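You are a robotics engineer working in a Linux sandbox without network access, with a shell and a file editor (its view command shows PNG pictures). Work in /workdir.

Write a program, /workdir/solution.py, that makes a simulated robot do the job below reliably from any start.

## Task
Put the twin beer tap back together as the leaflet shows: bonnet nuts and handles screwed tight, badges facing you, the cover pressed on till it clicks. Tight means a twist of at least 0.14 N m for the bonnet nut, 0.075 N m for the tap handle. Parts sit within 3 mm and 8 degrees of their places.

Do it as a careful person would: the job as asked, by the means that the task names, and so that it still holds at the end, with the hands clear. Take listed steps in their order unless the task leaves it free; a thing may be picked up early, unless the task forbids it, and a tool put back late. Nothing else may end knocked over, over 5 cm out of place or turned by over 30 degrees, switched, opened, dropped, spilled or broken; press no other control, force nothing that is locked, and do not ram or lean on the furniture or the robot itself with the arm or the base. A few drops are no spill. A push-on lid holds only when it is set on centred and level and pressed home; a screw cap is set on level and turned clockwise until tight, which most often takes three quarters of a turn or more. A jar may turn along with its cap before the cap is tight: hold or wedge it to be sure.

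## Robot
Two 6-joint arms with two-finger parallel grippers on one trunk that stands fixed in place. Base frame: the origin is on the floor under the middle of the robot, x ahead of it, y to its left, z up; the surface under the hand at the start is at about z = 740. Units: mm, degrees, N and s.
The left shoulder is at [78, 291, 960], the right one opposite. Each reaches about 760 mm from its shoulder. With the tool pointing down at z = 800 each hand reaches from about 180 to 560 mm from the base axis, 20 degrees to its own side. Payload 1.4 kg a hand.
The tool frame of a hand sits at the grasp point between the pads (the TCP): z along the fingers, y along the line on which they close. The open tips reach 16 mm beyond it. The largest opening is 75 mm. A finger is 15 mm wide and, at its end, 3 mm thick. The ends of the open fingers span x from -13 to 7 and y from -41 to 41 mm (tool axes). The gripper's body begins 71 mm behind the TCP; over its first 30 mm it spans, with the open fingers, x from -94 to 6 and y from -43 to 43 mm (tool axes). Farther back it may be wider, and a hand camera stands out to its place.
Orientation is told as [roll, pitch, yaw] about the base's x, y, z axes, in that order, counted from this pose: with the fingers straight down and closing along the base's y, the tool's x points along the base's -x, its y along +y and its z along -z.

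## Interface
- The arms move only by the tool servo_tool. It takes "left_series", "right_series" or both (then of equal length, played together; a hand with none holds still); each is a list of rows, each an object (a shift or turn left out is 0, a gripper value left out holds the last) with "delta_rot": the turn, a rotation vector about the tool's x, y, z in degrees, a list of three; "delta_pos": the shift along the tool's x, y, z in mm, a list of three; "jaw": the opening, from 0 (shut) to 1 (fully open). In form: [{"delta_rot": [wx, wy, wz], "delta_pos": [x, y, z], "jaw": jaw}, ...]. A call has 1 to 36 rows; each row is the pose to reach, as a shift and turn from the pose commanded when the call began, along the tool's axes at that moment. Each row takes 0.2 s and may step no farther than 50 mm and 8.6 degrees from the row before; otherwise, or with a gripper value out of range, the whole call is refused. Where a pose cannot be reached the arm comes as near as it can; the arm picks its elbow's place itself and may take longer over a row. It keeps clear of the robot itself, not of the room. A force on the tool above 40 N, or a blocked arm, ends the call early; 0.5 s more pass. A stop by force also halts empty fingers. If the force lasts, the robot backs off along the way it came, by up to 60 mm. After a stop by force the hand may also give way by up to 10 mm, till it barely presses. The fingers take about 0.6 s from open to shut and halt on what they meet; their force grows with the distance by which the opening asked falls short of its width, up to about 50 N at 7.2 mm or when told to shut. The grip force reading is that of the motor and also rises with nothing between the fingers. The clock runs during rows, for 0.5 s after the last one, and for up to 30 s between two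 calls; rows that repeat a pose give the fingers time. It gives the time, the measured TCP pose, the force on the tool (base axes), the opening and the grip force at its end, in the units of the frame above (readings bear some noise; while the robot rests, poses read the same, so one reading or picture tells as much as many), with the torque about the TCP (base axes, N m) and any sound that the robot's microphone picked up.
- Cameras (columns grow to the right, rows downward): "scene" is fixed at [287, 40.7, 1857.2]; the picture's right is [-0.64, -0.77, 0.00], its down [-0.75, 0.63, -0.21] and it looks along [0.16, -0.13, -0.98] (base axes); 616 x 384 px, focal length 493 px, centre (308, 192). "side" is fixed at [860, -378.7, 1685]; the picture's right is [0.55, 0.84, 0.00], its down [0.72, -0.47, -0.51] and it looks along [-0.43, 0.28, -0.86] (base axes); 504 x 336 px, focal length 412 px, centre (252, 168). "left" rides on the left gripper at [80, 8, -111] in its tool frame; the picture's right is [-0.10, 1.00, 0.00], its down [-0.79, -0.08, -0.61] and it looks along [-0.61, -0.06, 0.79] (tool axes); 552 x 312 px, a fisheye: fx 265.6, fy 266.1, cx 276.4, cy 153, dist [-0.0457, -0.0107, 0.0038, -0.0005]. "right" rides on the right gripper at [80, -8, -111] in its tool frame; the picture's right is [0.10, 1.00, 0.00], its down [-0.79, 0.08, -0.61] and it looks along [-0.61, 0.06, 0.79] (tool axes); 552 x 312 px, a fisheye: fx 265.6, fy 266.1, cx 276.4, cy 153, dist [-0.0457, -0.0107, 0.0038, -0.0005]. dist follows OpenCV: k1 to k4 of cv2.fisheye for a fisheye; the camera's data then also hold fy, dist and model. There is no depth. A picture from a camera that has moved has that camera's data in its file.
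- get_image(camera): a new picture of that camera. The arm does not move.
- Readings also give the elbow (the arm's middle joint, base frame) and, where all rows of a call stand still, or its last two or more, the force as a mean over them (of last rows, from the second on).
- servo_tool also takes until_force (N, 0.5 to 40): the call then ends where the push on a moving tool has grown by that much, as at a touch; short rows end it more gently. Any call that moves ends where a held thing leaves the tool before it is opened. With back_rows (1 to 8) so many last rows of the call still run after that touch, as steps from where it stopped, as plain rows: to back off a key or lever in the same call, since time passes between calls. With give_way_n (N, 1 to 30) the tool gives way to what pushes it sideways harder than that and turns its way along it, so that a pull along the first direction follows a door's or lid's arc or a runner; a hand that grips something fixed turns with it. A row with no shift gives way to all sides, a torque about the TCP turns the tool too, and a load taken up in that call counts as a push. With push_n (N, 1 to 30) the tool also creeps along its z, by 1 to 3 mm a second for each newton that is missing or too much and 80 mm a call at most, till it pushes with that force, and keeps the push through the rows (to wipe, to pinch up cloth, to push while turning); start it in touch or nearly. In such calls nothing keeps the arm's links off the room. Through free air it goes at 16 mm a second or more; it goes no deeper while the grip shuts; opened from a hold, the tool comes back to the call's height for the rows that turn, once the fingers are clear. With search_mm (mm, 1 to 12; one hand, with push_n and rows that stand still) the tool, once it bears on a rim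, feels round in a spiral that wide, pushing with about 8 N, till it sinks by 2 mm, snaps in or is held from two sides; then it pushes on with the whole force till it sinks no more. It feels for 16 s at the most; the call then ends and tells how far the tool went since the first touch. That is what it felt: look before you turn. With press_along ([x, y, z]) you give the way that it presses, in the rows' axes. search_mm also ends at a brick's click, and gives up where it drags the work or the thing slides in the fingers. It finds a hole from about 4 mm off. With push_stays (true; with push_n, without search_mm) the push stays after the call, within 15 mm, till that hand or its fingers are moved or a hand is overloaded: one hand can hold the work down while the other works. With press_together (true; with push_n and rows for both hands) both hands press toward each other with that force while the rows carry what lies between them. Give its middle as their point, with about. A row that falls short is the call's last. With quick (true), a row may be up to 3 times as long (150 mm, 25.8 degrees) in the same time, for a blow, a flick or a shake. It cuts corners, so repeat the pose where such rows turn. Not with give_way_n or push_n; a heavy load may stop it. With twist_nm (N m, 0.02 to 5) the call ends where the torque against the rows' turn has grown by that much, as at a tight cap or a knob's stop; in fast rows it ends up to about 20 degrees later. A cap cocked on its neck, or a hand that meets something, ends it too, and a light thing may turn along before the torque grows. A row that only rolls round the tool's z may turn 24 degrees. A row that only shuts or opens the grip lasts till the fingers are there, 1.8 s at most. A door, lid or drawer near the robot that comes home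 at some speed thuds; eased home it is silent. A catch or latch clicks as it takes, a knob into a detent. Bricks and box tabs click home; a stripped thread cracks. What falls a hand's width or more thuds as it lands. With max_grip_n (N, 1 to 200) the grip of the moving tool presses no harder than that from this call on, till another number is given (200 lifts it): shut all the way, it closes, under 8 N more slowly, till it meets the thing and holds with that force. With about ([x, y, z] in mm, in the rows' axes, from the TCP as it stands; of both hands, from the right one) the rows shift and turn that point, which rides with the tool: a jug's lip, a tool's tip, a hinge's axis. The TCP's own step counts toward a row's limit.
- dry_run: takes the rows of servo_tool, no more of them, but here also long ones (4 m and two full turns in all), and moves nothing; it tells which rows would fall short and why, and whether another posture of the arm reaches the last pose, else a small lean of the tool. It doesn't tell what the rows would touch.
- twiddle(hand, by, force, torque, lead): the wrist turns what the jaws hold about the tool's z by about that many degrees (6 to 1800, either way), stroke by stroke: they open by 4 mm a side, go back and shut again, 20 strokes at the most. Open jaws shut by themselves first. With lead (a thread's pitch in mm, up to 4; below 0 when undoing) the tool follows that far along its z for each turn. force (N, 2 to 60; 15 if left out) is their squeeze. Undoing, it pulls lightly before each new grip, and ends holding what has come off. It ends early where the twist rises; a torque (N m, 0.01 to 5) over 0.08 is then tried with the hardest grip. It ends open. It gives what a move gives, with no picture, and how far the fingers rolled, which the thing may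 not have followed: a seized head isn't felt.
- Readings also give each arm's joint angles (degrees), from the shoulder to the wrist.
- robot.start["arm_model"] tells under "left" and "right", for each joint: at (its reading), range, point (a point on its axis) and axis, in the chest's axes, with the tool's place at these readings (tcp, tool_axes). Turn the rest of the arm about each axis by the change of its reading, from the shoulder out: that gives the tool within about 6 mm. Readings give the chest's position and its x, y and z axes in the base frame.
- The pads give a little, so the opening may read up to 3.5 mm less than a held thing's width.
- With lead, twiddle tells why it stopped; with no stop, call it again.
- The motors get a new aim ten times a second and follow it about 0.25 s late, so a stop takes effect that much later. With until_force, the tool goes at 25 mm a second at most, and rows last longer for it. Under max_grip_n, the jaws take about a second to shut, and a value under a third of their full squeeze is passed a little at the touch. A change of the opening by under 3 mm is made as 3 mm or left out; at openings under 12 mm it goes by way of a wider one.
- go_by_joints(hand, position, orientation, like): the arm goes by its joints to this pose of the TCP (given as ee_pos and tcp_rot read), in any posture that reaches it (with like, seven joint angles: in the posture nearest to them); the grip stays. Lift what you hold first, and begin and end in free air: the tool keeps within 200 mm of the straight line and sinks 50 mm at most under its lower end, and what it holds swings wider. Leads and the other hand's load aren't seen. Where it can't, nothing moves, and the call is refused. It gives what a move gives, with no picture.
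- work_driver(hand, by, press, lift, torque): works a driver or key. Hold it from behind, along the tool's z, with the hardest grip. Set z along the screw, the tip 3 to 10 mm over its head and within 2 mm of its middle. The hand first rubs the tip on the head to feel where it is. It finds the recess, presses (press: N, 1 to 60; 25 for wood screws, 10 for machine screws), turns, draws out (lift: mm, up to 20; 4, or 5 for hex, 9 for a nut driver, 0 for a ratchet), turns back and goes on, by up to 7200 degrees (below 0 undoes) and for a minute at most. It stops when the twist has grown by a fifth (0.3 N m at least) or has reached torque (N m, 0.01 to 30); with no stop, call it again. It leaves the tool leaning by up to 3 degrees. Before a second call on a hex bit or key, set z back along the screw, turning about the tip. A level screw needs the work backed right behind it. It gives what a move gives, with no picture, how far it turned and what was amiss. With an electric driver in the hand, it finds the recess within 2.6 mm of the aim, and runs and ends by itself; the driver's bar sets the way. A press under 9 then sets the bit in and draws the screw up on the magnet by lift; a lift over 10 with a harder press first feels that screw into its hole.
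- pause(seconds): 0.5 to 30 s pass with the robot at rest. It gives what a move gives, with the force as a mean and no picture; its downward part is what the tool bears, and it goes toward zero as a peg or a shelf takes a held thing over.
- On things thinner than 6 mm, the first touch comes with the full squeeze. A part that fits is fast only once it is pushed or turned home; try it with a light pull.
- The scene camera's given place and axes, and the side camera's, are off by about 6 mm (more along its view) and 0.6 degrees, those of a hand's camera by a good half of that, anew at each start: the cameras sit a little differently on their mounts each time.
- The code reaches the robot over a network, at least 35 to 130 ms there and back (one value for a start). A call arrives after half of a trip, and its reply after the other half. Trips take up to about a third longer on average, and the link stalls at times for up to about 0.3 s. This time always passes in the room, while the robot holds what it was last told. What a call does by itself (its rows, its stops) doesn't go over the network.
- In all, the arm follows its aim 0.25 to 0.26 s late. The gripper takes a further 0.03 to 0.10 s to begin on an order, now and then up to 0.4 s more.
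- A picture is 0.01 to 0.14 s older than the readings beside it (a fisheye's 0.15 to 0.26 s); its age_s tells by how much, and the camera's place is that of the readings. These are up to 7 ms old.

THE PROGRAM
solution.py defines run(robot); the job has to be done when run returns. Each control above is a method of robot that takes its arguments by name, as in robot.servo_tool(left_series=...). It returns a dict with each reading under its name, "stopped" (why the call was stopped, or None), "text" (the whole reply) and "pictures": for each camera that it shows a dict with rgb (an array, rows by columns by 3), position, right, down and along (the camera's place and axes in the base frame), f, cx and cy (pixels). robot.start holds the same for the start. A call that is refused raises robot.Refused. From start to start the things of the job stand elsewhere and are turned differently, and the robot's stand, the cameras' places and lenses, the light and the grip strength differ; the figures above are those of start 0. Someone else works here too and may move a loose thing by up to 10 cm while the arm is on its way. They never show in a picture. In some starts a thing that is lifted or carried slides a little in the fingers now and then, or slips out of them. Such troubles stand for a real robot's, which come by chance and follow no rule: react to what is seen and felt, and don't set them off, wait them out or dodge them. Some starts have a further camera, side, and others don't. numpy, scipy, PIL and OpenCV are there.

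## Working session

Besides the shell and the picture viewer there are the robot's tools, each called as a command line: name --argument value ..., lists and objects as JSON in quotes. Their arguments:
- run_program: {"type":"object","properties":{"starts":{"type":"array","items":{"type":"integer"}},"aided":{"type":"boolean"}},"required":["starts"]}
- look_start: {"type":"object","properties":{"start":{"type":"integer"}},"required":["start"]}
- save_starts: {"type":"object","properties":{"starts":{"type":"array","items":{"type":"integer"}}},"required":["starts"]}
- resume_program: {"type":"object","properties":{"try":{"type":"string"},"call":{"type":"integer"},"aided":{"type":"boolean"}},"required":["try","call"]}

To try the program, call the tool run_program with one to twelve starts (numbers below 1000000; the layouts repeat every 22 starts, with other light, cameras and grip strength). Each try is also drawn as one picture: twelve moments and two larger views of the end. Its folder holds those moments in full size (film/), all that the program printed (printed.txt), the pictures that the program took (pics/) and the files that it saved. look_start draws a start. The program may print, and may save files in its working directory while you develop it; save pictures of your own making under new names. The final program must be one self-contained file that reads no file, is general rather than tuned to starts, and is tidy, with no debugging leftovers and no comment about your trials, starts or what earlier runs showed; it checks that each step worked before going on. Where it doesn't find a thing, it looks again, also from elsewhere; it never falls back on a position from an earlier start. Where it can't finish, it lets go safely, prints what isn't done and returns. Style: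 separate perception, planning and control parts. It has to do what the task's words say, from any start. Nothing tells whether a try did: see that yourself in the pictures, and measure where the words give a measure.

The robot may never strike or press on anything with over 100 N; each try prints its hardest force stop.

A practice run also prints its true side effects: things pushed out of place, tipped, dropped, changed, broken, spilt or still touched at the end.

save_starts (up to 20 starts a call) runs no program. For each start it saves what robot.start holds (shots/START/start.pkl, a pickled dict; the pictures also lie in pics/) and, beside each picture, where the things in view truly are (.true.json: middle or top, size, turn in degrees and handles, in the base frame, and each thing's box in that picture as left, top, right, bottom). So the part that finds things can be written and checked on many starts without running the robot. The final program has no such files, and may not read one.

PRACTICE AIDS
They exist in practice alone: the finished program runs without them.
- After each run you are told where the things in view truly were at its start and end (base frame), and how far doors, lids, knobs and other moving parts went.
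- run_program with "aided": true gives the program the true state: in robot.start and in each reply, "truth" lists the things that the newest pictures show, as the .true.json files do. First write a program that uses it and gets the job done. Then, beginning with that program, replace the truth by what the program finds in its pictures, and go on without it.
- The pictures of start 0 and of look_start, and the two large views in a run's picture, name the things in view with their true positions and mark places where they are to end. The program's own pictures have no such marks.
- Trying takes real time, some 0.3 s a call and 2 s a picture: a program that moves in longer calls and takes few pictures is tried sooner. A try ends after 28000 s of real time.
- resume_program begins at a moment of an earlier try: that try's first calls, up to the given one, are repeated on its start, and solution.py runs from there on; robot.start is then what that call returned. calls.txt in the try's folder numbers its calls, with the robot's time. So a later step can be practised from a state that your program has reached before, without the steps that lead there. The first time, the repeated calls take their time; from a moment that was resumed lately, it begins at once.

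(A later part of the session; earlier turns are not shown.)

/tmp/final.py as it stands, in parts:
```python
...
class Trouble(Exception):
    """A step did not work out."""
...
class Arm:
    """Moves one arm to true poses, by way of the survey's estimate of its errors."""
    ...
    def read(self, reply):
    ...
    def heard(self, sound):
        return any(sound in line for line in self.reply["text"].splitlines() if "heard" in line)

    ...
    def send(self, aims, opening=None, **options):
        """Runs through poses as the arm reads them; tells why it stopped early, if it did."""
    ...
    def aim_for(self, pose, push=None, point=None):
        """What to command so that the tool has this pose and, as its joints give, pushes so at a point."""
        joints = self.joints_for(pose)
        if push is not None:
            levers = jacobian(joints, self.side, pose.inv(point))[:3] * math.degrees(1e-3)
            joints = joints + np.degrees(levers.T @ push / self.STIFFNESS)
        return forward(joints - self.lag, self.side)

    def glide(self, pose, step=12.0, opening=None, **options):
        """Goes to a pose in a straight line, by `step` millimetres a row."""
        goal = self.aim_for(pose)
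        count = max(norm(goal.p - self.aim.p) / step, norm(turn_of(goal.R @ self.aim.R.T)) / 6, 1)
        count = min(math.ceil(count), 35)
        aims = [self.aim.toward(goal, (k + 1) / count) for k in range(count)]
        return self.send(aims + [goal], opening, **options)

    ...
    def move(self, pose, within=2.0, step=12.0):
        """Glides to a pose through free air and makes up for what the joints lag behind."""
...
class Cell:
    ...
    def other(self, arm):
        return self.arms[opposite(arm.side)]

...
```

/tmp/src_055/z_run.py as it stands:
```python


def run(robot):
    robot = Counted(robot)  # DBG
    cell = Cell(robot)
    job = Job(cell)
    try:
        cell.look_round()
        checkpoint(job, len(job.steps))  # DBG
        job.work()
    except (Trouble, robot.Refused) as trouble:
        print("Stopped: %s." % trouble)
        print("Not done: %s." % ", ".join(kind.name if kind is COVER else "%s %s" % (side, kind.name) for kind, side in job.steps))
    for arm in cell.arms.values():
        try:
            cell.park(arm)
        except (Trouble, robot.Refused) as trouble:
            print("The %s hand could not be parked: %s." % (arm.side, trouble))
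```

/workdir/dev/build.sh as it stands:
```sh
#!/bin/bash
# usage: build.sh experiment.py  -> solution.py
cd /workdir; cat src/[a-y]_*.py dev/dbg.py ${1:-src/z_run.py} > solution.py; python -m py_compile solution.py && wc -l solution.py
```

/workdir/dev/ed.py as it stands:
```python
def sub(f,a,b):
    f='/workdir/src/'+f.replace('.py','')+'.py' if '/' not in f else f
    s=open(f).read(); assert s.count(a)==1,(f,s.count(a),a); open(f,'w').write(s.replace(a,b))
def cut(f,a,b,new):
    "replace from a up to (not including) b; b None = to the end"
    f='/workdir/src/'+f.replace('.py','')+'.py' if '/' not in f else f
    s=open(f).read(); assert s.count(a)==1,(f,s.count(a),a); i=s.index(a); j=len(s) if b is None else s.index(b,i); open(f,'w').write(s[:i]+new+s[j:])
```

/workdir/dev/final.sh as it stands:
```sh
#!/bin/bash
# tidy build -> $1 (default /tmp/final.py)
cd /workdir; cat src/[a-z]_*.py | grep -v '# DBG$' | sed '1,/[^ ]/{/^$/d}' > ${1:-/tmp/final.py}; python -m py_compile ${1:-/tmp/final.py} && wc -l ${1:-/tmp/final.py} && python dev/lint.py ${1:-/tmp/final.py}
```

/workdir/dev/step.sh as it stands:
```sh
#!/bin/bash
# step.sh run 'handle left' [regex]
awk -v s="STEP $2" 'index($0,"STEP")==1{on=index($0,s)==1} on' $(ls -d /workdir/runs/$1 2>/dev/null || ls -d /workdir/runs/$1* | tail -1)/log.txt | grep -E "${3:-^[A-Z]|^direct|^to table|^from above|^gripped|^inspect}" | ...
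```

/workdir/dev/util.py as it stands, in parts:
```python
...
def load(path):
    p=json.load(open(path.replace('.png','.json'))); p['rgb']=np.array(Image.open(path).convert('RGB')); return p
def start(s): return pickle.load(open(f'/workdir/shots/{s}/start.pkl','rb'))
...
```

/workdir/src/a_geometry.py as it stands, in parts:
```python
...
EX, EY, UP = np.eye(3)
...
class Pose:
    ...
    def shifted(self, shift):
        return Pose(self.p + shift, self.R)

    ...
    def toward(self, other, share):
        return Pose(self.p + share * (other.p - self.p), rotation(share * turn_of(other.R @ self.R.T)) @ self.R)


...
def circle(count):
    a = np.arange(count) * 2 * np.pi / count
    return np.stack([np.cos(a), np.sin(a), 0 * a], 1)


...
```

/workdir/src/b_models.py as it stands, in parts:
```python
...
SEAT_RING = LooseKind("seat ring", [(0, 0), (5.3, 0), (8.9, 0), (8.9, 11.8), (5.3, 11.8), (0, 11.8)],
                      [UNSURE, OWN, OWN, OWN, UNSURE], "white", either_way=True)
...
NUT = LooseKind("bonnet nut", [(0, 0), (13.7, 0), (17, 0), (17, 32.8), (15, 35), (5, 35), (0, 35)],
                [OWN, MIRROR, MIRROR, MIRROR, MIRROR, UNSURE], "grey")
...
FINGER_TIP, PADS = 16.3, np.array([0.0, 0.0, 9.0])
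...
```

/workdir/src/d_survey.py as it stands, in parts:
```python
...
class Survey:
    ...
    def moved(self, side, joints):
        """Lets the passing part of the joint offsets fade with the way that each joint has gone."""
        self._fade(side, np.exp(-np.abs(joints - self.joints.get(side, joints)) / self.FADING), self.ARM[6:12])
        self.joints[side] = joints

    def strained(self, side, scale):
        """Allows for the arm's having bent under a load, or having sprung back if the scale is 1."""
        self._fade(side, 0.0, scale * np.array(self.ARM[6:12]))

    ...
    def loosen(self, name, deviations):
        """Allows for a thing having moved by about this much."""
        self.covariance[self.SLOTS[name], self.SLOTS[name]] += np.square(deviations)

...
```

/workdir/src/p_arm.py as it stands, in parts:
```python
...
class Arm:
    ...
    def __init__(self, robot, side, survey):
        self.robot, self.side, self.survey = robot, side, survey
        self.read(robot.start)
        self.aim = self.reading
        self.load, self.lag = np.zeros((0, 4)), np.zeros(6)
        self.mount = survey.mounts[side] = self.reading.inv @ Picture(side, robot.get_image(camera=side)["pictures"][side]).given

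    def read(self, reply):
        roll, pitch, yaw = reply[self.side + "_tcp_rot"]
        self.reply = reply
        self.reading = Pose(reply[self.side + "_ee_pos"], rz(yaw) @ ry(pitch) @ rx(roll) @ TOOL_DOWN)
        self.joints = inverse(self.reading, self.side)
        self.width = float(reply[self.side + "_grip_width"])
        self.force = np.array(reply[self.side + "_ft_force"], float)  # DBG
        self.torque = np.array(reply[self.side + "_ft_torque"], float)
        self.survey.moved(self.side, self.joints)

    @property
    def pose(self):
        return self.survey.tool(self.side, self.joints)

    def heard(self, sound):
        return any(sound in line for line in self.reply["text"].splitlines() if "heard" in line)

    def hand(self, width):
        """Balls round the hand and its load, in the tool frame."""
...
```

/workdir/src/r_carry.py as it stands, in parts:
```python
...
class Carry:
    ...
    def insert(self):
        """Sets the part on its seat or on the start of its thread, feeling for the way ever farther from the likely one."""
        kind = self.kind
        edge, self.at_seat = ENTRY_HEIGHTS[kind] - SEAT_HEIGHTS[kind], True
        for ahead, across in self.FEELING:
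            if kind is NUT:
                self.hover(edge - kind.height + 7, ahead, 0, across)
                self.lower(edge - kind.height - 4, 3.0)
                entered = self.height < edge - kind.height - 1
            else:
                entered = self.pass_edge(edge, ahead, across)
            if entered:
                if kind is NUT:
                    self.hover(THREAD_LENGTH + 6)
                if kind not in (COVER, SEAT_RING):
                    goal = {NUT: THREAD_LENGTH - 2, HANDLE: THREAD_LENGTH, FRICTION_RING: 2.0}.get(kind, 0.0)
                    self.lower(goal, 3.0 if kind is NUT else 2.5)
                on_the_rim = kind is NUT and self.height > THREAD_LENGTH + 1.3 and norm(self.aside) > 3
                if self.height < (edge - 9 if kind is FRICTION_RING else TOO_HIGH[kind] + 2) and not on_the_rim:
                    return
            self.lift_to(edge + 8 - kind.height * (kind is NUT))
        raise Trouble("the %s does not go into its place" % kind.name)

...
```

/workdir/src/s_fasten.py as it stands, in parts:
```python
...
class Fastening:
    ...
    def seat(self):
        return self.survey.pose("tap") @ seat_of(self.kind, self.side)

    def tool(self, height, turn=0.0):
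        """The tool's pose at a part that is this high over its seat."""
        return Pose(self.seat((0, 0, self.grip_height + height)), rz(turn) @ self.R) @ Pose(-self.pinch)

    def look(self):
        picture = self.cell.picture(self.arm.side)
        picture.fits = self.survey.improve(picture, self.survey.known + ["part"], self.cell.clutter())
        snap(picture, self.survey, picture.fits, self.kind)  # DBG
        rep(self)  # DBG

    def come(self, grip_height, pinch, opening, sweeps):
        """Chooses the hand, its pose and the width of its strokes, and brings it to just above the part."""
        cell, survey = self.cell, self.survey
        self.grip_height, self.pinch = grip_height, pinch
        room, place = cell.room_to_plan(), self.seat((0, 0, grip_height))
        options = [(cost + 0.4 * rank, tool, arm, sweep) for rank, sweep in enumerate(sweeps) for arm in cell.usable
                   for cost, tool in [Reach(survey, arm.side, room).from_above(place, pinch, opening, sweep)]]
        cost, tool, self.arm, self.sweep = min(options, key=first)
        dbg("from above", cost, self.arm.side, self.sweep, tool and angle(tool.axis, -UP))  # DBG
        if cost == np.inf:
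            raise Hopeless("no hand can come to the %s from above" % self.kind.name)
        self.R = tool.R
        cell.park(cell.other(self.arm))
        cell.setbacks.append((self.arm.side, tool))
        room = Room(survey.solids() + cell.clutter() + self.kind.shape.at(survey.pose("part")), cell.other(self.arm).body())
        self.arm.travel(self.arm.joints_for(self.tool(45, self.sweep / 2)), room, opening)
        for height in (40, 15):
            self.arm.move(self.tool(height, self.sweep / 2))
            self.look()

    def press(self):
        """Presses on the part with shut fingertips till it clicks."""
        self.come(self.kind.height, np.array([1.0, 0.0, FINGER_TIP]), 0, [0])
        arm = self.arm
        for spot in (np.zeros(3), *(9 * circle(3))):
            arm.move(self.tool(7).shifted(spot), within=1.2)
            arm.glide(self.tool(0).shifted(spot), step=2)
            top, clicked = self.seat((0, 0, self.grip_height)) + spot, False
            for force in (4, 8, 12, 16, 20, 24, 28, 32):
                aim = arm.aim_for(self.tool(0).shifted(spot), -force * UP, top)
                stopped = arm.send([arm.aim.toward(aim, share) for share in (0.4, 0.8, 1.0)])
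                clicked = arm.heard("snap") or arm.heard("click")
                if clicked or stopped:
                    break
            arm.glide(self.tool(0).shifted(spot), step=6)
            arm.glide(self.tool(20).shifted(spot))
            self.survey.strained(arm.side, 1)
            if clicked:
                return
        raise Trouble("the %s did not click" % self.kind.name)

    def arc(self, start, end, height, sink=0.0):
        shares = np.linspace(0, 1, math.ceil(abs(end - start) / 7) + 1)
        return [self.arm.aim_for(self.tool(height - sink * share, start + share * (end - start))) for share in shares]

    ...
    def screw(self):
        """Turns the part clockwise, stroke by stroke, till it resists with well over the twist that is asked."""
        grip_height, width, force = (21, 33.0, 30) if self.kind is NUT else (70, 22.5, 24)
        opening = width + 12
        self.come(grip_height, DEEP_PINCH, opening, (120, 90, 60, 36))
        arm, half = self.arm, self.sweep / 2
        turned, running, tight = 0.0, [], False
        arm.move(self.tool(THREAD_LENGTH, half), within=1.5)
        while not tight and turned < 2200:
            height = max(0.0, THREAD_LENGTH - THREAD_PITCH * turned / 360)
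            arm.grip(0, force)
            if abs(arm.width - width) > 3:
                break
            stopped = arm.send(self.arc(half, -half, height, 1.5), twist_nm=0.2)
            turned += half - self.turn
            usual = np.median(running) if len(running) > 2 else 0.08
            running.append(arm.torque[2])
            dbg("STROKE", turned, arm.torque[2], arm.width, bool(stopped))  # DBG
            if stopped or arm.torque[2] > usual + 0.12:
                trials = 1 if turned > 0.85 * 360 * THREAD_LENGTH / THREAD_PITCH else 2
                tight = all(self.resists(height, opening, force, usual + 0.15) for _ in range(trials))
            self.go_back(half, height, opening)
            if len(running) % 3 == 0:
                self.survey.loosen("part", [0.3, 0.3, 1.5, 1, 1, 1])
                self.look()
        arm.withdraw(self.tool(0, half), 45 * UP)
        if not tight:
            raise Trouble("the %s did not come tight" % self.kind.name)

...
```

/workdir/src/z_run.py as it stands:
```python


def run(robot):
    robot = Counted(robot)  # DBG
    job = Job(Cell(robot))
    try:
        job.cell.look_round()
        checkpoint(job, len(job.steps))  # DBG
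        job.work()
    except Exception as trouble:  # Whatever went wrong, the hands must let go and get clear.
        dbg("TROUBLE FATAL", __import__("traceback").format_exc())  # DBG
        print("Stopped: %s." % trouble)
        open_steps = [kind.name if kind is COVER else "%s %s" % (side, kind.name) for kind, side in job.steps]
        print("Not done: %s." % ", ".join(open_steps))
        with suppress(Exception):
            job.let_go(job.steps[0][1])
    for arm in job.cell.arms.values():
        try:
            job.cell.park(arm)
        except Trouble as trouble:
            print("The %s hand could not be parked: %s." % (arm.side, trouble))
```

```bash
cd /workdir && for d in runs/07[567]_start* runs/080_start*; do echo -n "$(basename $d): "; awk '/^STEP seat ring left/{exit} /^T .* cover - /{l[n++]=$0} END{for(i=2;i<n&&i<6;i++){match(l[i],/off \[[^]]*\]/); s=substr(l[i],RSTART,RLENGTH); split(s,a,", "); printf "%s ", a[3]}; print ""}' $d/log.txt; done | tr -d ']' | paste - - - ; grep -h "heard" runs/0[78]*/log.txt | sed 's/.*heard/heard/' | sort | uniq -c | sort -rn | head; sed -n 112,135p runs/080_start77/log.txt | cut -c1-200
```

```text
075_start54: 0.6 0.9 0.9 	075_start55: 1.7 1.4 1.4 	075_start56: 1.4 0.9 1.0 
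075_start57: 1.2 1.0 0.9 	075_start59: 1.2 0.8 0.8 	075_start60: 1.3 0.8 0.8 
075_start62: 2.6 1.6 1.5 	075_start63: 1.3 0.8 0.8 	076_start54: 1.1 0.9 1.0 
076_start62: 1.9 1.3 1.3 	076_start64: 0.8 0.6 0.5 	076_start65: 0.6 0.8 0.8 
076_start66: 1.6 0.6 0.6 	076_start67: 0.9 0.7 0.7 	076_start76: 1.0 0.6 0.5 
076_start84: -96.1 1.4 1.2 1.0 	077_start68: 2.5 0.5 0.5 	077_start69: -96.0 0.5 0.3 0.4 
077_start70: 2.0 1.9 1.9 	077_start71: 0.5 0.3 0.3 	077_start72: 0.7 0.4 0.4 
077_start73: 1.2 0.6 0.6 	077_start74: 2.0 1.7 1.6 	077_start75: 0.7 0.3 0.4 
080_start77: -0.3 -1.2 -1.1 -0.9 	080_start78: 1.1 0.5 0.5 	080_start79: 1.4 0.8 0.8 
080_start80: 0.4 1.0 0.9 	080_start81: 1.0 0.9 0.9 	080_start82: 1.5 0.8 0.9 
080_start83: 0.7 0.2 0.3 	080_start85: 1.1 0.8 0.8 	
     45 heard: snap
      1 heard: thud / stopped in row 7 (left hand): the held thing left the tool; the commanded pose is now the measured one
TRY edge cover 0 0
  send r 3 to [524.6, -64.7, 870.3] err [3.1, 0.6, 1.6] [0.1, -0.7, -0.1] F [-7.9, -4.2, -2.2] T [0.02, -0.03, 0.03] w 42.5 50.0  
  send r 2 to [522.1, -65.5, 867.5] err [1.3, 0.5, -0.1] [-0.1, -0.3, 0.0] F [5.2, 2.8, 1.1] T [-0.04, 0.03, 0.01] w 42.5 49.6  
  send r 2 to [522.8, -65.9, 868.4] err [1.1, 0.2, 0.1] [-0.3, -0.2, 0.1] F [-6.3, -3.6, -0.3] T [0.0, -0.04, 0.01] w 42.5 49.8  
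improve right doubt 2.5 ['part'] [[134.0, 198.0]]
improve right doubt 5.5 ['part'] [[150.0, 202.0]]
slide? 1 133.79 197.65 149.55 201.7 [-0.56, 0.02, 0.21, 0.12, -4.38, 0.17]
improve right doubt 1.7 ['tap', 'left board', 'right board'] [[304.0, 491.0], [58.0, 93.0], [0.0, 0.0]]
T 5 cover H fit 0.68 off [-3.3, -1.0, 9.1] tilt 6 F [-6, -4, 0]
  send r 2 to [522.2, -66.0, 866.9] err [-0.3, -0.1, -1.6] [-0.4, 0.1, 0.2] F [5.4, 2.2, 1.0] T [-0.05, 0.03, -0.02] w 42.5 50.1  
  send r 2 to [521.8, -66.4, 866.5] err [-1.6, -0.6, -3.0] [-0.6, 0.3, 0.1] F [7.1, 4.0, 0.5] T [-0.07, 0.04, 0.02] w 42.5 49.7  
  send r 2 to [524.9, -65.3, 871.1] err [0.4, -0.1, 0.8] [-0.3, -0.3, 0.2] F [-5.9, -3.1, -1.2] T [0.02, -0.06, -0.02] w 42.5 49.7  
improve right doubt 2.5 ['part'] [[123.0, 198.0]]
improve right doubt 5.5 ['part'] [[144.0, 202.0]]
slide? 1 123.41 197.74 143.84 201.77 [-0.62, 0.05, 0.33, -0.09, -4.59, 0.04]
SLID
improve right doubt 0.7 ['tap', 'left board', 'right board'] [[315.0, 489.0], [59.0, 93.0], [0.0, 0.0]]
T 6 cover H fit 0.71 off [2.0, 1.6, 13.9] tilt 0 F [-6, -3, -1]
  send r 34 to [522.7, -68.3, 856.3] err [2.6, -0.4, -0.9] [-0.2, -0.8, 0.2] F [-6.1, -2.0, -3.1] T [-0.04, -0.15, -0.06] w 42.5 49.9  heard: snap
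improve right doubt 2.6 ['part'] [[148.0, 202.0]]
improve right doubt 5.5 ['part'] [[151.0, 202.0]]
slide? 1 147.82 201.66 151.19 201.71 [-0.15, 0.13, -0.73, -0.57, 0.35, 0.05]
improve right doubt 5.1 ['tap', 'left board', 'right board'] [[315.0, 469.0], [59.0, 92.0], [0.0, 0.0]]
T 7 cover H fit 0.73 off [-0.1, -0.4, -1.0] tilt 0 F [-6, -2, -3]
```

```bash
cd /workdir && dev/step.sh 080_start79 'seat ring left' '^T |SLID|TRY|TROUBLE' 120 | head -64
```

```text
T 10 - fit 0.84 off [-24.7,57.9,-93.2] tilt 1 F [3,-2,0]
T 11 - fit 0.81 off [-24.6,57.9,-93.3] tilt 1 F [-4,4,2]
T 12 H fit 0.66 off [-23.9,59.5,-54.3] tilt 0 F [0,1,-3]
T 13 H fit 0.63 off [0.5,-2.8,23.6] tilt 1 F [-6,6,-1]
TRY edge seat ring 0 0
T 14 H fit 0.59 off [-1.5,-0.2,6.4] tilt 8 F [4,-4,-1]
T 15 H fit 0.57 off [0.4,-1.7,11.0] tilt 8 F [-2,1,-2]
SLID
T 16 H fit 0.73 off [-2.5,2.6,3.0] tilt 24 F [-7,6,0]
T 17 H fit 0.62 off [-1.2,1.1,5.0] tilt 0 F [-6,5,9]
TRY edge seat ring 0 0
T 18 H fit 0.62 off [0.3,1.0,8.6] tilt 8 F [4,-3,-3]
T 19 H fit 0.69 off [-0.5,0.4,6.1] tilt 0 F [-8,7,9]
TRY edge seat ring -1.2 0
T 20 H fit 0.60 off [-0.2,0.6,8.4] tilt 8 F [3,-4,-2]
T 21 H fit 0.64 off [-0.2,0.2,6.4] tilt 0 F [-6,6,7]
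TRY edge seat ring 1.2 0
T 22 H fit 0.63 off [2.0,-0.7,9.8] tilt 8 F [2,-3,-1]
T 23 H fit 0.66 off [0.1,-0.1,6.3] tilt 1 F [-7,7,8]
TRY edge seat ring 0 1
T 24 H fit 0.61 off [-0.1,0.2,9.0] tilt 8 F [3,-3,-2]
T 25 H fit 0.58 off [0.1,-0.1,6.4] tilt 1 F [-8,6,9]
TRY edge seat ring 0 -1
T 26 H fit 0.63 off [0.9,-0.4,9.5] tilt 8 F [4,-2,0]
T 27 H fit 0.67 off [-0.9,0.7,6.0] tilt 1 F [-7,5,7]
TRY edge seat ring -2.4 0
T 28 H fit 0.63 off [-1.6,1.2,9.5] tilt 8 F [4,-3,-2]
T 29 H fit 0.68 off [-0.6,0.4,5.9] tilt 0 F [-9,8,10]
TRY edge seat ring 2.4 0
T 30 H fit 0.63 off [2.1,-1.3,9.7] tilt 8 F [4,-4,-3]
SLID
T 31 H fit 0.69 off [-2.8,2.3,13.3] tilt 3 F [-6,6,7]
TRY edge seat ring -1.2 -1
SLID
T 32 H fit 0.62 off [4.2,-4.0,8.7] tilt 6 F [0,-1,3]
T 33 H fit 0.69 off [-2.4,1.6,5.5] tilt 8 F [-1,1,-2]
T 34 H fit 0.63 off [-2.9,1.3,6.8] tilt 7 F [1,0,-2]
T 35 H fit 0.59 off [-0.5,0.1,7.0] tilt 1 F [-7,6,7]
TRY edge seat ring 1.2 1
T 36 H fit 0.64 off [0.1,-1.8,9.9] tilt 8 F [2,-2,0]
T 37 H fit 0.50 off [0.6,-1.7,10.4] tilt 8 F [0,0,0]
T 38 H fit 0.53 off [0.6,-1.1,7.3] tilt 1 F [-9,6,8]
TRY edge seat ring -1.2 1
T 39 H fit 0.51 off [0.6,1.2,8.6] tilt 8 F [3,-3,-2]
SLID
T 40 H fit 0.66 off [3.6,-2.8,12.4] tilt 3 F [-8,6,9]
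TRY edge seat ring 1.2 -1
SLID
T 41 H fit 0.71 off [-3.0,2.6,4.5] tilt 1 F [1,0,2]
SLID
T 42 H fit 0.65 off [8.2,-9.5,7.2] tilt 7 F [0,0,2]
SLID
T 43 H fit 0.67 off [-3.2,1.1,5.8] tilt 6 F [2,-3,-1]
SLID
T 44 H fit 0.70 off [-5.8,5.8,4.8] tilt 6 F [0,1,-2]
TRY edge seat ring -3.6 0
SLID
T 45 H fit 0.71 off [-2.3,2.0,6.8] tilt 15 F [-3,2,2]
SLID
T 46 H fit 0.61 off [-4.2,3.9,4.2] tilt 4 F [-11,9,10]
TRY edge seat ring 3.6 0
T 47 H fit 0.37 off [3.3,-3.7,11.1] tilt 8 F [0,0,2]
T 48 H fit 0.64 off [0.8,-1.0,5.8] tilt 1 F [-11,10,10]
TROUBLE seat ring left the seat ring does not go into its place
```

```bash
cd /workdir && cat > /tmp/st.py <<'EOF'
import glob,re,collections
st=collections.defaultdict(list)
for f in sorted(glob.glob('/workdir/runs/0[678]*_start*/log.txt')):
    if int(f.split('/')[3][:3])<66: continue
    n=0;kind=None
    for l in open(f):
        if l.startswith('TRY edge'):
            n+=1;kind=' '.join(l.split()[2:-2])
        elif n and (l.startswith('TROUBLE') or l.startswith('STEP') or l.startswith('CHECKPOINT') or l.startswith('Route')):
            st[kind].append(('%d!'%n) if l.startswith('TROUBLE') else str(n)); n=0
for k,v in st.items(): print(k, sorted(collections.Counter(v).items(), key=lambda a:(int(a[0].strip('!')),a[0])))
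EOF
python /tmp/st.py; dev/step.sh 080_start85 'handle right' '^T |SLID|TRY|TROUBLE' 120 | head -64
```

```text
cover [('1', 55), ('1!', 1), ('2', 4), ('3', 1)]
seat ring [('1', 92), ('1!', 1), ('2', 12), ('2!', 1), ('3', 14), ('7', 1), ('14!', 3)]
ball lever [('1', 115), ('2', 2), ('4', 1), ('14!', 1)]
friction ring [('1', 100), ('2', 10), ('3', 3), ('4', 1)]
handle [('1', 93), ('1!', 2), ('2', 15), ('3', 1), ('4', 2), ('12', 1)]
badge [('1', 91), ('1!', 7), ('2', 18), ('2!', 1), ('3', 8)]
T 120 - fit 0.73 off [-58.8,-203.9,-120.9] tilt 87 F [4,-2,0]
T 121 - fit 0.71 off [-59.0,-203.9,-120.9] tilt 87 F [1,0,1]
T 122 H fit 0.65 off [-59.2,-205.0,-79.0] tilt 87 F [4,-1,-2]
T 123 H fit 0.56 off [1.1,-1.6,25.1] tilt 1 F [1,0,2]
TRY edge handle 0 0
SLID
T 124 H fit 0.64 off [3.6,0.2,17.7] tilt 3 F [0,0,3]
T 125 H fit 0.64 off [-0.1,0.4,15.6] tilt 0 F [2,0,-3]
T 126 H fit 0.66 off [1.1,1.9,13.7] tilt 1 F [1,1,1]
TRY edge handle 0 0
T 127 H fit 0.66 off [-0.3,-1.1,15.7] tilt 0 F [-3,-1,2]
T 128 H fit 0.64 off [0.6,-0.1,16.3] tilt 0 F [-1,-1,2]
T 129 H fit 0.65 off [2.9,1.9,13.7] tilt 2 F [-2,-1,4]
TRY edge handle -1.2 0
T 130 H fit 0.63 off [0.1,0.1,16.9] tilt 0 F [-1,1,2]
T 131 H fit 0.63 off [-0.8,-1.0,15.4] tilt 0 F [0,0,3]
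T 132 H fit 0.64 off [1.4,0.4,13.7] tilt 2 F [0,-1,-1]
TRY edge handle 1.2 0
T 133 H fit 0.65 off [0.2,0.0,15.1] tilt 0 F [-3,-1,2]
T 134 H fit 0.65 off [3.7,1.7,13.6] tilt 1 F [-3,-1,1]
TRY edge handle 0 1
T 135 H fit 0.60 off [1.3,-0.4,16.1] tilt 0 F [-1,-1,2]
T 136 H fit 0.63 off [-0.5,0.4,14.7] tilt 0 F [1,0,1]
T 137 H fit 0.65 off [2.3,3.0,13.7] tilt 1 F [0,1,-2]
TRY edge handle 0 -1
T 138 H fit 0.62 off [0.6,-1.5,15.0] tilt 0 F [0,0,3]
T 139 H fit 0.64 off [2.7,-0.0,13.7] tilt 2 F [-2,-1,2]
TRY edge handle -2.4 0
T 140 H fit 0.61 off [-1.7,-0.3,16.3] tilt 0 F [0,0,2]
T 141 H fit 0.65 off [0.2,0.2,13.8] tilt 2 F [0,-1,2]
TRY edge handle 2.4 0
T 142 H fit 0.63 off [1.3,-1.2,15.7] tilt 0 F [-3,-1,1]
T 143 H fit 0.65 off [2.2,-0.1,14.3] tilt 0 F [-2,-1,1]
T 144 H fit 0.63 off [5.8,2.6,13.3] tilt 2 F [-2,0,3]
TRY edge handle -1.2 -1
T 145 H fit 0.65 off [-0.2,-1.3,15.4] tilt 0 F [-1,0,3]
T 146 H fit 0.64 off [1.7,-0.6,13.9] tilt 2 F [-1,0,0]
TRY edge handle 1.2 1
T 147 H fit 0.65 off [-0.2,1.2,15.1] tilt 0 F [-2,-1,2]
T 148 H fit 0.65 off [0.8,1.3,15.2] tilt 0 F [-3,-2,2]
T 149 H fit 0.66 off [4.3,2.9,13.6] tilt 2 F [-2,0,1]
TRY edge handle -1.2 1
T 150 H fit 0.63 off [0.5,0.2,16.7] tilt 0 F [1,0,3]
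T 151 H fit 0.62 off [-1.0,0.8,15.3] tilt 0 F [0,0,1]
T 152 H fit 0.65 off [1.7,2.1,13.9] tilt 2 F [-2,-1,1]
TRY edge handle 1.2 -1
T 153 H fit 0.64 off [0.6,-0.7,15.3] tilt 0 F [-4,-1,2]
T 154 H fit 0.62 off [2.5,-0.3,7.8] tilt 1 F [-2,0,2]
TRY lower handle 4.2 1 [0.0,0.0,0.0]
T 155 H fit 0.64 off [2.2,0.3,5.7] tilt 1 F [0,0,-1]
T 156 - fit 0.73 off [2.4,-0.3,4.6] tilt 2 F [3,1,-2]
T 157 - fit 0.74 off [0.2,-1.0,4.3] tilt 1 F [-5,-1,-3]
T 158 - fit 0.78 off [-0.0,-1.0,4.4] tilt 1 F [6,1,2]
T 159 - fit 0.77 off [-0.1,-0.9,3.8] tilt 0 F [1,0,2]
T 160 - fit 0.78 off [-0.5,-1.0,3.1] tilt 1 F [-9,0,-4]
T 161 - fit 0.76 off [-0.8,-1.0,2.5] tilt 1 F [-6,0,-1]
T 162 - fit 0.77 off [-0.9,-1.2,1.5] tilt 2 F [-7,-1,-3]
```

```bash
cd /workdir && grep -n "heard" src/*.py dev/dbg.py | cut -c1-160; cat > /tmp/e5.py <<'EOF'
from ed import *
sub('p_arm', """        self.robot, self.side, self.survey = robot, side, survey
        self.read(robot.start)
""", """        self.robot, self.side, self.survey, self.clicks = robot, side, survey, 0
        self.read(robot.start)
""")
sub('p_arm', """        self.survey.moved(self.side, self.joints)

    @property
    def pose""", """        self.clicks += sum("heard" in line and ("snap" in line or "click" in line) for line in reply.get("text", "").splitlines())
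        self.survey.moved(self.side, self.joints)

    @property
    def pose""")
sub('p_arm', """    def heard(self, sound):
        return any(sound in line for line in self.reply["text"].splitlines() if "heard" in line)

""", "")
cut('s_fasten', '    def press(self):', '    def arc(', '''    def press(self):
        """Presses on the part with shut fingertips till it clicks. One that clicked as it was set on is pressed once."""
        self.come(self.kind.height, np.array([1.0, 0.0, FINGER_TIP]), 0, [0])
        arm = self.arm
        for spot in (np.zeros(3), *(9 * circle(3))):
            arm.move(self.tool(7).shifted(spot), within=1.2)
            arm.glide(self.tool(0).shifted(spot), step=2)
            top, clicks = self.seat((0, 0, self.grip_height)) + spot, arm.clicks
            for force in (4, 8, 12, 16, 20, 24, 28, 32):
                aim = arm.aim_for(self.tool(0).shifted(spot), -force * UP, top)
                if arm.send([arm.aim.toward(aim, share) for share in (0.4, 0.8, 1.0)]) or arm.clicks > clicks:
                    break
            arm.glide(self.tool(0).shifted(spot), step=6)
            arm.glide(self.tool(20).shifted(spot))
            self.survey.strained(arm.side, 1)
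            if arm.clicks or self.cell.other(arm).clicks:
                return
        self.look_again()
        if self.survey.pose("part").p[2] > self.seat.p[2]:
            raise Trouble("the %s did not click" % self.kind.name)

''')
sub('s_fasten', """                self.survey.loosen("part", [0.3, 0.3, 1.5, 1, 1, 1])
                self.look()
""", """                self.look_again()
""")
sub('s_fasten', """    def come(self, grip_height""", '''    def look_again(self):
        """Looks at a part that may have sunk since the last look."""
        self.survey.loosen("part", [0.3, 0.3, 1.5, 1, 1, 1])
        self.look()

    def come(self, grip_height''')
sub('r_carry', """        for ahead, across in self.FEELING:
            if kind is NUT:
""", """        for ahead, across in self.FEELING[:8 if kind is SEAT_RING else None]:
            if kind is NUT:
""")
EOF
dev/py /tmp/e5.py; sed -n '/def press/,/def arc/p' src/s_fasten.py | tail -8; python - <<'EOF'
import pickle
d=pickle.load(open('/workdir/shots/0/start.pkl','rb')); print([k for k in d]); print(repr(d.get('text'))[:300])
EOF
grep -n "CHECKPOINT" runs/080_start77/log.txt; dev/final.sh; dev/build.sh
```

```text
src/p_arm.py:47:    def heard(self, sound):
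src/p_arm.py:48:        return any(sound in line for line in self.reply["text"].splitlines() if "heard" in line)
src/s_fasten.py:59:                clicked = arm.heard("snap") or arm.heard("click")
            self.survey.strained(arm.side, 1)
            if arm.clicks or self.cell.other(arm).clicks:
                return
        self.look_again()
        if self.survey.pose("part").p[2] > self.seat.p[2]:
            raise Trouble("the %s did not click" % self.kind.name)

    def arc(self, start, end, height, sink=0.0):
['stopped', 'text', 'time', 'left_ee_pos', 'left_tcp_rot', 'left_ft_force', 'left_ft_torque', 'left_grip_width', 'left_finger_force', 'left_joint angles', 'left_elbow', 'right_ee_pos', 'right_tcp_rot', 'right_ft_force', 'right_ft_torque', 'right_grip_width', 'right_finger_force', 'right_joint angles', 'right_elbow', 'chest position', 'chest axes', 'pictures', 'arm_model']
'time: 0.0\nleft_ee_pos: [295.0, 160.3, 1002.3]\nleft_tcp_rot: [0.1, -0.4, -0.2]\nleft_ft_force: [0.3, 0.0, -0.9]\nleft_ft_torque: [0.01, 0.03, -0.02]\nleft_grip_width: 75.0\nleft_finger_force: 0.1\nleft_joint angles: [26.8, 8.6, 0.0, 90.2, 80.9, 90.3, 26.6]\nleft_elbow: [112.9, 273.1, 1221.1]\nrigh
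74:CHECKPOINT 13 call 46 real 88 cpu 20 rss 454
2939 /tmp/final.py
unused globals []
unused attributes []
unknown attributes ['Refused', 'as_rotvec', 'equations', 'from_matrix', 'get_image', 'pause', 'servo_tool', 'start']
unused local edges ['_eye']
long lines []
3051 solution.py
```

```bash
cd /workdir && cat > /tmp/e6.py <<'EOF'
from ed import *
sub('p_arm', """        self.clicks += sum("heard" in line and ("snap" in line or "click" in line) for line in reply.get("text", "").splitlines())
""", """        self.clicks += sum("snap" in line or "click" in line for line in reply["text"].splitlines() if "heard" in line)
""")
EOF
dev/py /tmp/e6.py; dev/build.sh
```

```text
3051 solution.py
```

run_program --starts '[77,86,87,88,89,106,92,98]'

```text
start 77: the program ran to its end; ended at 1363 s after 770 calls; force stops 0; side effects: none; picture: runs/081_start77/film.png
truly, at the start (base frame, mm): seat ring middle [284.0, 123.0, 746.0], turned 57.0 degrees; ball lever middle [520.0, 224.0, 788.0], turned -113.0 degrees; friction ring middle [481.0, -63.0, 750.0], turned -75.0 degrees; beer badge middle [490.0, 155.0, 783.0], turned -113.0 degrees; seat ring middle [432.0, -215.0, 756.0], turned 17.0 degrees; ball lever middle [498.0, -330.0, 788.0], turned -92.0 degrees; friction ring middle [350.0, -132.0, 744.0], turned -11.0 degrees; water badge middle [501.0, -256.0, 783.0], turned -92.0 degrees; bonnet nut middle [578.0, 62.0, 761.0], turned -40.0 degrees; tap handle middle [450.0, 287.0, 760.0], turned 164.0 degrees; bonnet nut middle [224.0, -95.0, 757.0], turned 89.0 degrees; tap handle middle [314.0, -381.0, 751.0], turned -178.0 degrees; manifold cover middle [367.0, -37.0, 747.0], turned 62.0 degrees; parts board middle [483.0, 239.0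, 759.0], turned -113.0 degrees; parts board middle [458.0, -329.0, 759.0], turned -92.0 degrees
truly, at the end (base frame, mm): seat ring middle [457.0, 10.0, 839.0], turned 90.0 degrees; ball lever middle [456.0, 10.0, 855.0], turned -90.0 degrees; beer badge middle [532.0, 10.0, 861.0], turned -89.0 degrees; seat ring middle [457.0, -130.0, 839.0], turned 60.0 degrees; ball lever middle [457.0, -130.0, 855.0], turned -90.0 degrees; friction ring middle [457.0, -131.0, 858.0], turned -55.0 degrees; water badge middle [532.0, -130.0, 861.0], turned -91.0 degrees; bonnet nut middle [457.0, 10.0, 849.0], turned -101.0 degrees; tap handle middle [456.0, 10.0, 922.0], turned 139.0 degrees; bonnet nut middle [457.0, -130.0, 849.0], turned 107.0 degrees; tap handle middle [457.0, -130.0, 922.0], turned -147.0 degrees; manifold cover middle [532.0, -60.0, 843.0], turned 52.0 degrees; parts board middle [458.0, -329.0, 759.0], turned -92.0 degrees; parts board middle [483.0, 239.0, 759.0], turned -113.0 degrees

start 86: the program ran to its end; ended at 1387 s after 758 calls; force stops 0; side effects: none; picture: runs/081_start86/film.png
truly, at the start (base frame, mm): seat ring middle [479.0, 88.0, 746.0], turned 164.0 degrees; ball lever middle [557.0, 244.0, 788.0], turned -87.0 degrees; friction ring middle [419.0, 54.0, 744.0], turned 58.0 degrees; beer badge middle [561.0, 169.0, 783.0], turned -87.0 degrees; seat ring middle [444.0, -159.0, 746.0], turned -66.0 degrees; ball lever middle [475.0, -373.0, 788.0], turned -112.0 degrees; friction ring middle [352.0, -414.0, 754.0], turned 173.0 degrees; water badge middle [503.0, -303.0, 783.0], turned -112.0 degrees; bonnet nut middle [294.0, -37.0, 757.0], turned -41.0 degrees; tap handle middle [528.0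, 377.0, 757.0], turned 18.0 degrees; bonnet nut middle [478.0, -263.0, 767.0], turned -101.0 degrees; tap handle middle [326.0, -502.0, 751.0], turned -159.0 degrees; manifold cover middle [424.0, -45.0, 747.0], turned -63.0 degrees; parts board middle [517.0, 241.0, 759.0], turned -87.0 degrees; parts board middle [438.0, -358.0, 759.0], turned -112.0 degrees
truly, at the end (base frame, mm): ball lever middle [456.0, 10.0, 855.0], turned -91.0 degrees; beer badge middle [530.0, 9.0, 861.0], turned -90.0 degrees; seat ring middle [457.0, -130.0, 839.0], turned -31.0 degrees; ball lever middle [456.0, -131.0, 855.0], turned -92.0 degrees; friction ring middle [457.0, -131.0, 858.0], turned -144.0 degrees; water badge middle [530.0, -130.0, 861.0], turned -91.0 degrees; bonnet nut middle [457.0, 10.0, 849.0], turned -12.0 degrees; tap handle middle [456.0, 10.0, 922.0], turned 67.0 degrees; bonnet nut middle [457.0, -130.0, 849.0], turned -71.0 degrees; tap handle middle [456.0, -131.0, 922.0], turned -160.0 degrees; manifold cover middle [532.0, -60.0, 843.0], turned -73.0 degrees; parts board middle [438.0, -358.0, 759.0], turned -112.0 degrees; parts board middle [517.0, 241.0, 759.0], turned -87.0 degrees

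start 87: the program ran to its end; ended at 1326 s after 709 calls; force stops 0; side effects: none; picture: runs/081_start87/film.png
truly, at the start (base frame, mm): seat ring middle [564.0, 27.0, 746.0], turned 13.0 degrees; ball lever middle [487.0, 155.0, 788.0], turned -90.0 degrees; friction ring middle [405.0, 298.0, 744.0], turned 40.0 degrees; beer badge middle [487.0, 80.0, 783.0], turned -90.0 degrees; seat ring middle [311.0, -83.0, 746.0], turned -125.0 degrees; ball lever middle [459.0, -357.0, 788.0], turned -90.0 degrees; friction ring middle [620.0, -469.0, 744.0], turned -53.0 degrees; water badge middle [458.0, -282.0, 783.0], turned -90.0 degrees; bonnet nut middle [276.0, 304.0, 757.0], turned -163.0 degrees; tap handle middle [323.0, 88.0, 751.0], turned -88.0 degrees; bonnet nut middle [493.0, -451.0, 767.0], turned 1.0 degrees; tap handle middle [466.0, -551.0, 751.0], turned -152.0 degrees; manifold cover middle [614.0, 181.0, 747.0], turned -69.0 degrees; parts board middle [447.0, 155.0, 759.0], turned -90.0 degrees; parts board middle [419.0, -357.0, 759.0], turned -90.0 degrees
truly, at the end (base frame, mm): ball lever middle [457.0, -41.0, 855.0], turned -91.0 degrees; friction ring middle [457.0, -41.0, 858.0], turned -10.0 degrees; beer badge middle [532.0, -41.0, 861.0], turned -89.0 degrees; ball lever middle [458.0, -180.0, 855.0], turned -91.0 degrees; friction ring middle [458.0, -179.0, 858.0], turned -50.0 degrees; water badge middle [532.0, -181.0, 861.0], turned -91.0 degrees; bonnet nut middle [457.0, -40.0, 849.0], turned 73.0 degrees; tap handle middle [457.0, -41.0, 922.0], turned -166.0 degrees; bonnet nut middle [457.0, -180.0, 849.0], turned 36.0 degrees; tap handle middle [458.0, -180.0, 922.0], turned -151.0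 degrees; manifold cover middle [532.0, -110.0, 843.0], turned -44.0 degrees; parts board middle [419.0, -357.0, 759.0], turned -90.0 degrees; parts board middle [447.0, 155.0, 759.0], turned -90.0 degrees

start 88: the program ran to its end; ended at 1459 s after 789 calls; force stops 0; side effects: none; picture: runs/081_start88/film.png
truly, at the start (base frame, mm): seat ring middle [669.0, 201.0, 746.0], turned -77.0 degrees; ball lever middle [547.0, 189.0, 788.0], turned -85.0 degrees; friction ring middle [512.0, -75.0, 744.0], turned -126.0 degrees; beer badge middle [553.0, 114.0, 783.0], turned -85.0 degrees; seat ring middle [540.0, -192.0, 749.0], turned 3.0 degrees; ball lever middle [542.0, -339.0, 788.0], turned -89.0 degrees; friction ring middle [329.0, -373.0, 744.0], turned -37.0 degrees; water badge middle [540.0, -264.0, 783.0], turned -89.0 degrees; bonnet nut middle [431.0, -10.0, 757.0], turned -172.0 degrees; tap handle middle [456.0, 322.0, 755.0], turned 47.0 degrees; bonnet nut middle [366.0, -233.0, 757.0], turned 152.0 degrees; tap handle middle [508.0, -372.0, 761.0], turned 179.0 degrees; manifold cover middle [438.0, -75.0, 747.0], turned -50.0 degrees; parts board middle [507.0, 186.0, 759.0], turned -85.0 degrees; parts board middle [502.0, -340.0, 759.0], turned -89.0 degrees
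truly, at the end (base frame, mm): seat ring middle [507.0, 10.0, 839.0], turned -92.0 degrees; ball lever middle [506.0, 10.0, 855.0], turned -91.0 degrees; beer badge middle [583.0, 9.0, 861.0], turned -90.0 degrees; seat ring middle [507.0, -130.0, 839.0], turned 119.0 degrees; ball lever middle [507.0, -130.0, 855.0], turned -92.0 degrees; friction ring middle [507.0, -131.0, 858.0], turned 33.0 degrees; water badge middle [580.0, -130.0, 861.0], turned -91.0 degrees; bonnet nut middle [507.0, 10.0, 849.0], turned -162.0 degrees; tap handle middle [506.0, 10.0, 922.0], turned 160.0 degrees; bonnet nut middle [507.0, -130.0, 849.0], turned 156.0 degrees; tap handle middle [507.0, -130.0, 922.0], turned -173.0 degrees; manifold cover middle [582.0, -60.0, 843.0], turned -60.0 degrees; parts board middle [502.0, -340.0, 759.0], turned -89.0 degrees; parts board middle [507.0, 186.0, 759.0], turned -85.0 degrees

start 89: the program ran to its end; ended at 1657 s after 862 calls; force stops 0; side effects: none; picture: runs/081_start89/film.png
truly, at the start (base frame, mm): seat ring middle [370.0, -96.0, 746.0], turned 100.0 degrees; ball lever middle [509.0, 276.0, 788.0], turned -90.0 degrees; friction ring middle [570.0, 47.0, 750.0], turned -111.0 degrees; beer badge middle [509.0, 201.0, 783.0], turned -90.0 degrees; seat ring middle [390.0, -431.0, 746.0], turned -55.0 degrees; ball lever middle [448.0, -271.0, 788.0], turned -97.0 degrees; friction ring middle [481.0, -337.0, 751.0], turned 155.0 degrees; water badge middle [457.0, -197.0, 783.0], turned -97.0 degrees; bonnet nut middle [315.0, 61.0, 757.0], turned -160.0 degrees; tap handle middle [382.0, 6.0, 751.0], turned 96.0 degrees; bonnet nut middle [408.0, -184.0, 767.0], turned 87.0 degrees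; tap handle middle [587.0, -322.0, 751.0], turned -73.0 degrees; manifold cover middle [241.0, 0.0, 747.0], turned 32.0 degrees; parts board middle [408.0, -266.0, 759.0], turned -97.0 degrees; parts board middle [469.0, 276.0, 759.0], turned -90.0 degrees
truly, at the end (base frame, mm): seat ring middle [457.0, 60.0, 839.0], turned 117.0 degrees; ball lever middle [456.0, 60.0, 855.0], turned -91.0 degrees; beer badge middle [532.0, 59.0, 861.0], turned -89.0 degrees; seat ring middle [457.0, -80.0, 839.0], turned 0.0 degrees; ball lever middle [456.0, -81.0, 855.0], turned -91.0 degrees; friction ring middle [457.0, 61.0, 858.0], turned -166.0 degrees; water badge middle [530.0, -80.0, 861.0], turned -90.0 degrees; bonnet nut middle [457.0, 60.0, 849.0], turned -139.0 degrees; tap handle middle [456.0, 60.0, 922.0], turned -114.0 degrees; bonnet nut middle [457.0, -80.0, 849.0], turned 107.0 degrees; tap handle middle [456.0, -81.0, 922.0], turned -151.0 degrees; manifold cover middle [532.0, -10.0, 843.0], turned 132.0 degrees; parts board middle [408.0, -266.0, 759.0], turned -97.0 degrees; parts board middle [469.0, 276.0, 759.0], turned -90.0 degrees

start 106: the program ran to its end; ended at 1560 s after 878 calls; force stops 0; side effects: none; picture: runs/081_start106/film.png
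truly, at the start (base frame, mm): seat ring middle [364.0, 112.0, 746.0], turned -4.0 degrees; ball lever middle [540.0, 143.0, 788.0], turned -82.0 degrees; friction ring middle [490.0, 10.0, 750.0], turned -169.0 degrees; beer badge middle [551.0, 69.0, 783.0], turned -82.0 degrees; seat ring middle [443.0, -195.0, 746.0], turned 146.0 degrees; ball lever middle [471.0, -399.0, 788.0], turned -61.0 degrees; friction ring middle [570.0, -217.0, 750.0], turned 154.0 degrees; water badge middle [435.0, -333.0, 783.0], turned -61.0 degrees; bonnet nut middle [429.0, -128.0, 757.0], turned -6.0 degrees; tap handle middle [393.0, 341.0, 751.0], turned 108.0 degrees; bonnet nut middle [393.0, -371.0, 767.0], turned 133.0 degrees; tap handle middle [479.0, -282.0, 750.0], turned 68.0 degrees; manifold cover middle [292.0, -123.0, 747.0], turned -56.0 degrees; parts board middle [500.0, 138.0, 759.0], turned -82.0 degrees; parts board middle [436.0, -418.0, 759.0], turned -61.0 degrees
truly, at the end (base frame, mm): ball lever middle [456.0, -90.0, 855.0], turned -91.0 degrees; friction ring middle [457.0, -90.0, 858.0], turned -159.0 degrees; beer badge middle [533.0, -91.0, 861.0], turned -90.0 degrees; ball lever middle [456.0, -230.0, 855.0], turned -90.0 degrees; water badge middle [532.0, -230.0, 861.0], turned -91.0 degrees; bonnet nut middle [457.0, -90.0, 849.0], turned -26.0 degrees; tap handle middle [456.0, -90.0, 922.0], turned -129.0 degrees; bonnet nut middle [457.0, -230.0, 849.0], turned 133.0 degrees; tap handle middle [456.0, -230.0, 922.0], turned -86.0 degrees; manifold cover middle [532.0, -160.0, 843.0], turned -96.0 degrees; parts board middle [436.0, -418.0, 759.0], turned -61.0 degrees; parts board middle [500.0, 138.0, 759.0], turned -82.0 degrees

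start 92: the program ran to its end; ended at 1345 s after 713 calls; force stops 0; side effects: none; picture: runs/081_start92/film.png
truly, at the start (base frame, mm): seat ring middle [249.0, 481.0, 756.0], turned -26.0 degrees; ball lever middle [297.0, 541.0, 788.0], turned -77.0 degrees; friction ring middle [189.0, 243.0, 744.0], turned -117.0 degrees; beer badge middle [313.0, 468.0, 783.0], turned -77.0 degrees; seat ring middle [561.0, 73.0, 746.0], turned 150.0 degrees; ball lever middle [691.0, 216.0, 788.0], turned -52.0 degrees; friction ring middle [366.0, 258.0, 744.0], turned -81.0 degrees; water badge middle [645.0, 275.0, 783.0], turned -52.0 degrees; bonnet nut middle [222.0, 611.0, 767.0], turned -99.0 degrees; tap handle middle [363.0, 447.0, 751.0], turned -25.0 degrees; bonnet nut middle [581.0, 274.0, 767.0], turned -59.0 degrees; tap handle middle [511.0, 41.0, 751.0], turned -101.0 degrees; manifold cover middle [392.0, 182.0, 747.0], turned -54.0 degrees; parts board middle [257.0, 532.0, 759.0], turned -77.0 degrees
truly, at the end (base frame, mm): ball lever middle [387.0, 400.0, 855.0], turned -47.0 degrees; beer badge middle [440.0, 454.0, 861.0], turned -44.0 degrees; ball lever middle [486.0, 302.0, 855.0], turned -47.0 degrees; water badge middle [540.0, 355.0, 861.0], turned -45.0 degrees; bonnet nut middle [387.0, 401.0, 849.0], turned -149.0 degrees; tap handle middle [387.0, 400.0, 922.0], turned -91.0 degrees; bonnet nut middle [486.0, 302.0, 849.0], turned -83.0 degrees; tap handle middle [486.0, 302.0, 922.0], turned -173.0 degrees; manifold cover middle [489.0, 404.0, 843.0], turned -19.0 degrees; parts board middle [254.0, 532.0, 759.0], turned -79.0 degrees

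start 98: the program ran to its end; ended at 2071 s after 1107 calls; force stops 0; side effects: none; picture: runs/081_start98/film.png
truly, at the start (base frame, mm): seat ring middle [511.0, 61.0, 749.0], turned 62.0 degrees; ball lever middle [626.0, 319.0, 788.0], turned -76.0 degrees; friction ring middle [413.0, 117.0, 744.0], turned 10.0 degrees; beer badge middle [644.0, 246.0, 783.0], turned -76.0 degrees; seat ring middle [459.0, 12.0, 746.0], turned -42.0 degrees; ball lever middle [440.0, -208.0, 788.0], turned -101.0 degrees; friction ring middle [680.0, -336.0, 744.0], turned -27.0 degrees; water badge middle [454.0, -134.0, 783.0], turned -101.0 degrees; bonnet nut middle [320.0, 362.0, 757.0], turned 176.0 degrees; tap handle middle [565.0, 324.0, 761.0], turned 149.0 degrees; bonnet nut middle [518.0, -439.0, 757.0], turned 35.0 degrees; tap handle middle [423.0, -35.0, 751.0], turned -108.0 degrees; manifold cover middle [282.0, 79.0, 747.0], turned -115.0 degrees; parts board middle [401.0, -200.0, 759.0], turned -101.0 degrees; parts board middle [587.0, 309.0, 759.0], turned -76.0 degrees
truly, at the end (base frame, mm): ball lever middle [506.0, 110.0, 855.0], turned -92.0 degrees; beer badge middle [582.0, 110.0, 861.0], turned -89.0 degrees; ball lever middle [506.0, -31.0, 855.0], turned -90.0 degrees; friction ring middle [506.0, -30.0, 858.0], turned -1.0 degrees; water badge middle [582.0, -30.0, 861.0], turned -90.0 degrees; bonnet nut middle [507.0, 110.0, 849.0], turned 106.0 degrees; tap handle middle [506.0, 110.0, 922.0], turned -155.0 degrees; bonnet nut middle [507.0, -30.0, 849.0], turned 67.0 degrees; tap handle middle [506.0, -31.0, 922.0], turned -40.0 degrees; manifold cover middle [582.0, 40.0, 843.0], turned -158.0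 degrees; parts board middle [401.0, -200.0, 759.0], turned -101.0 degrees; parts board middle [587.0, 309.0, 759.0], turned -76.0 degrees
```

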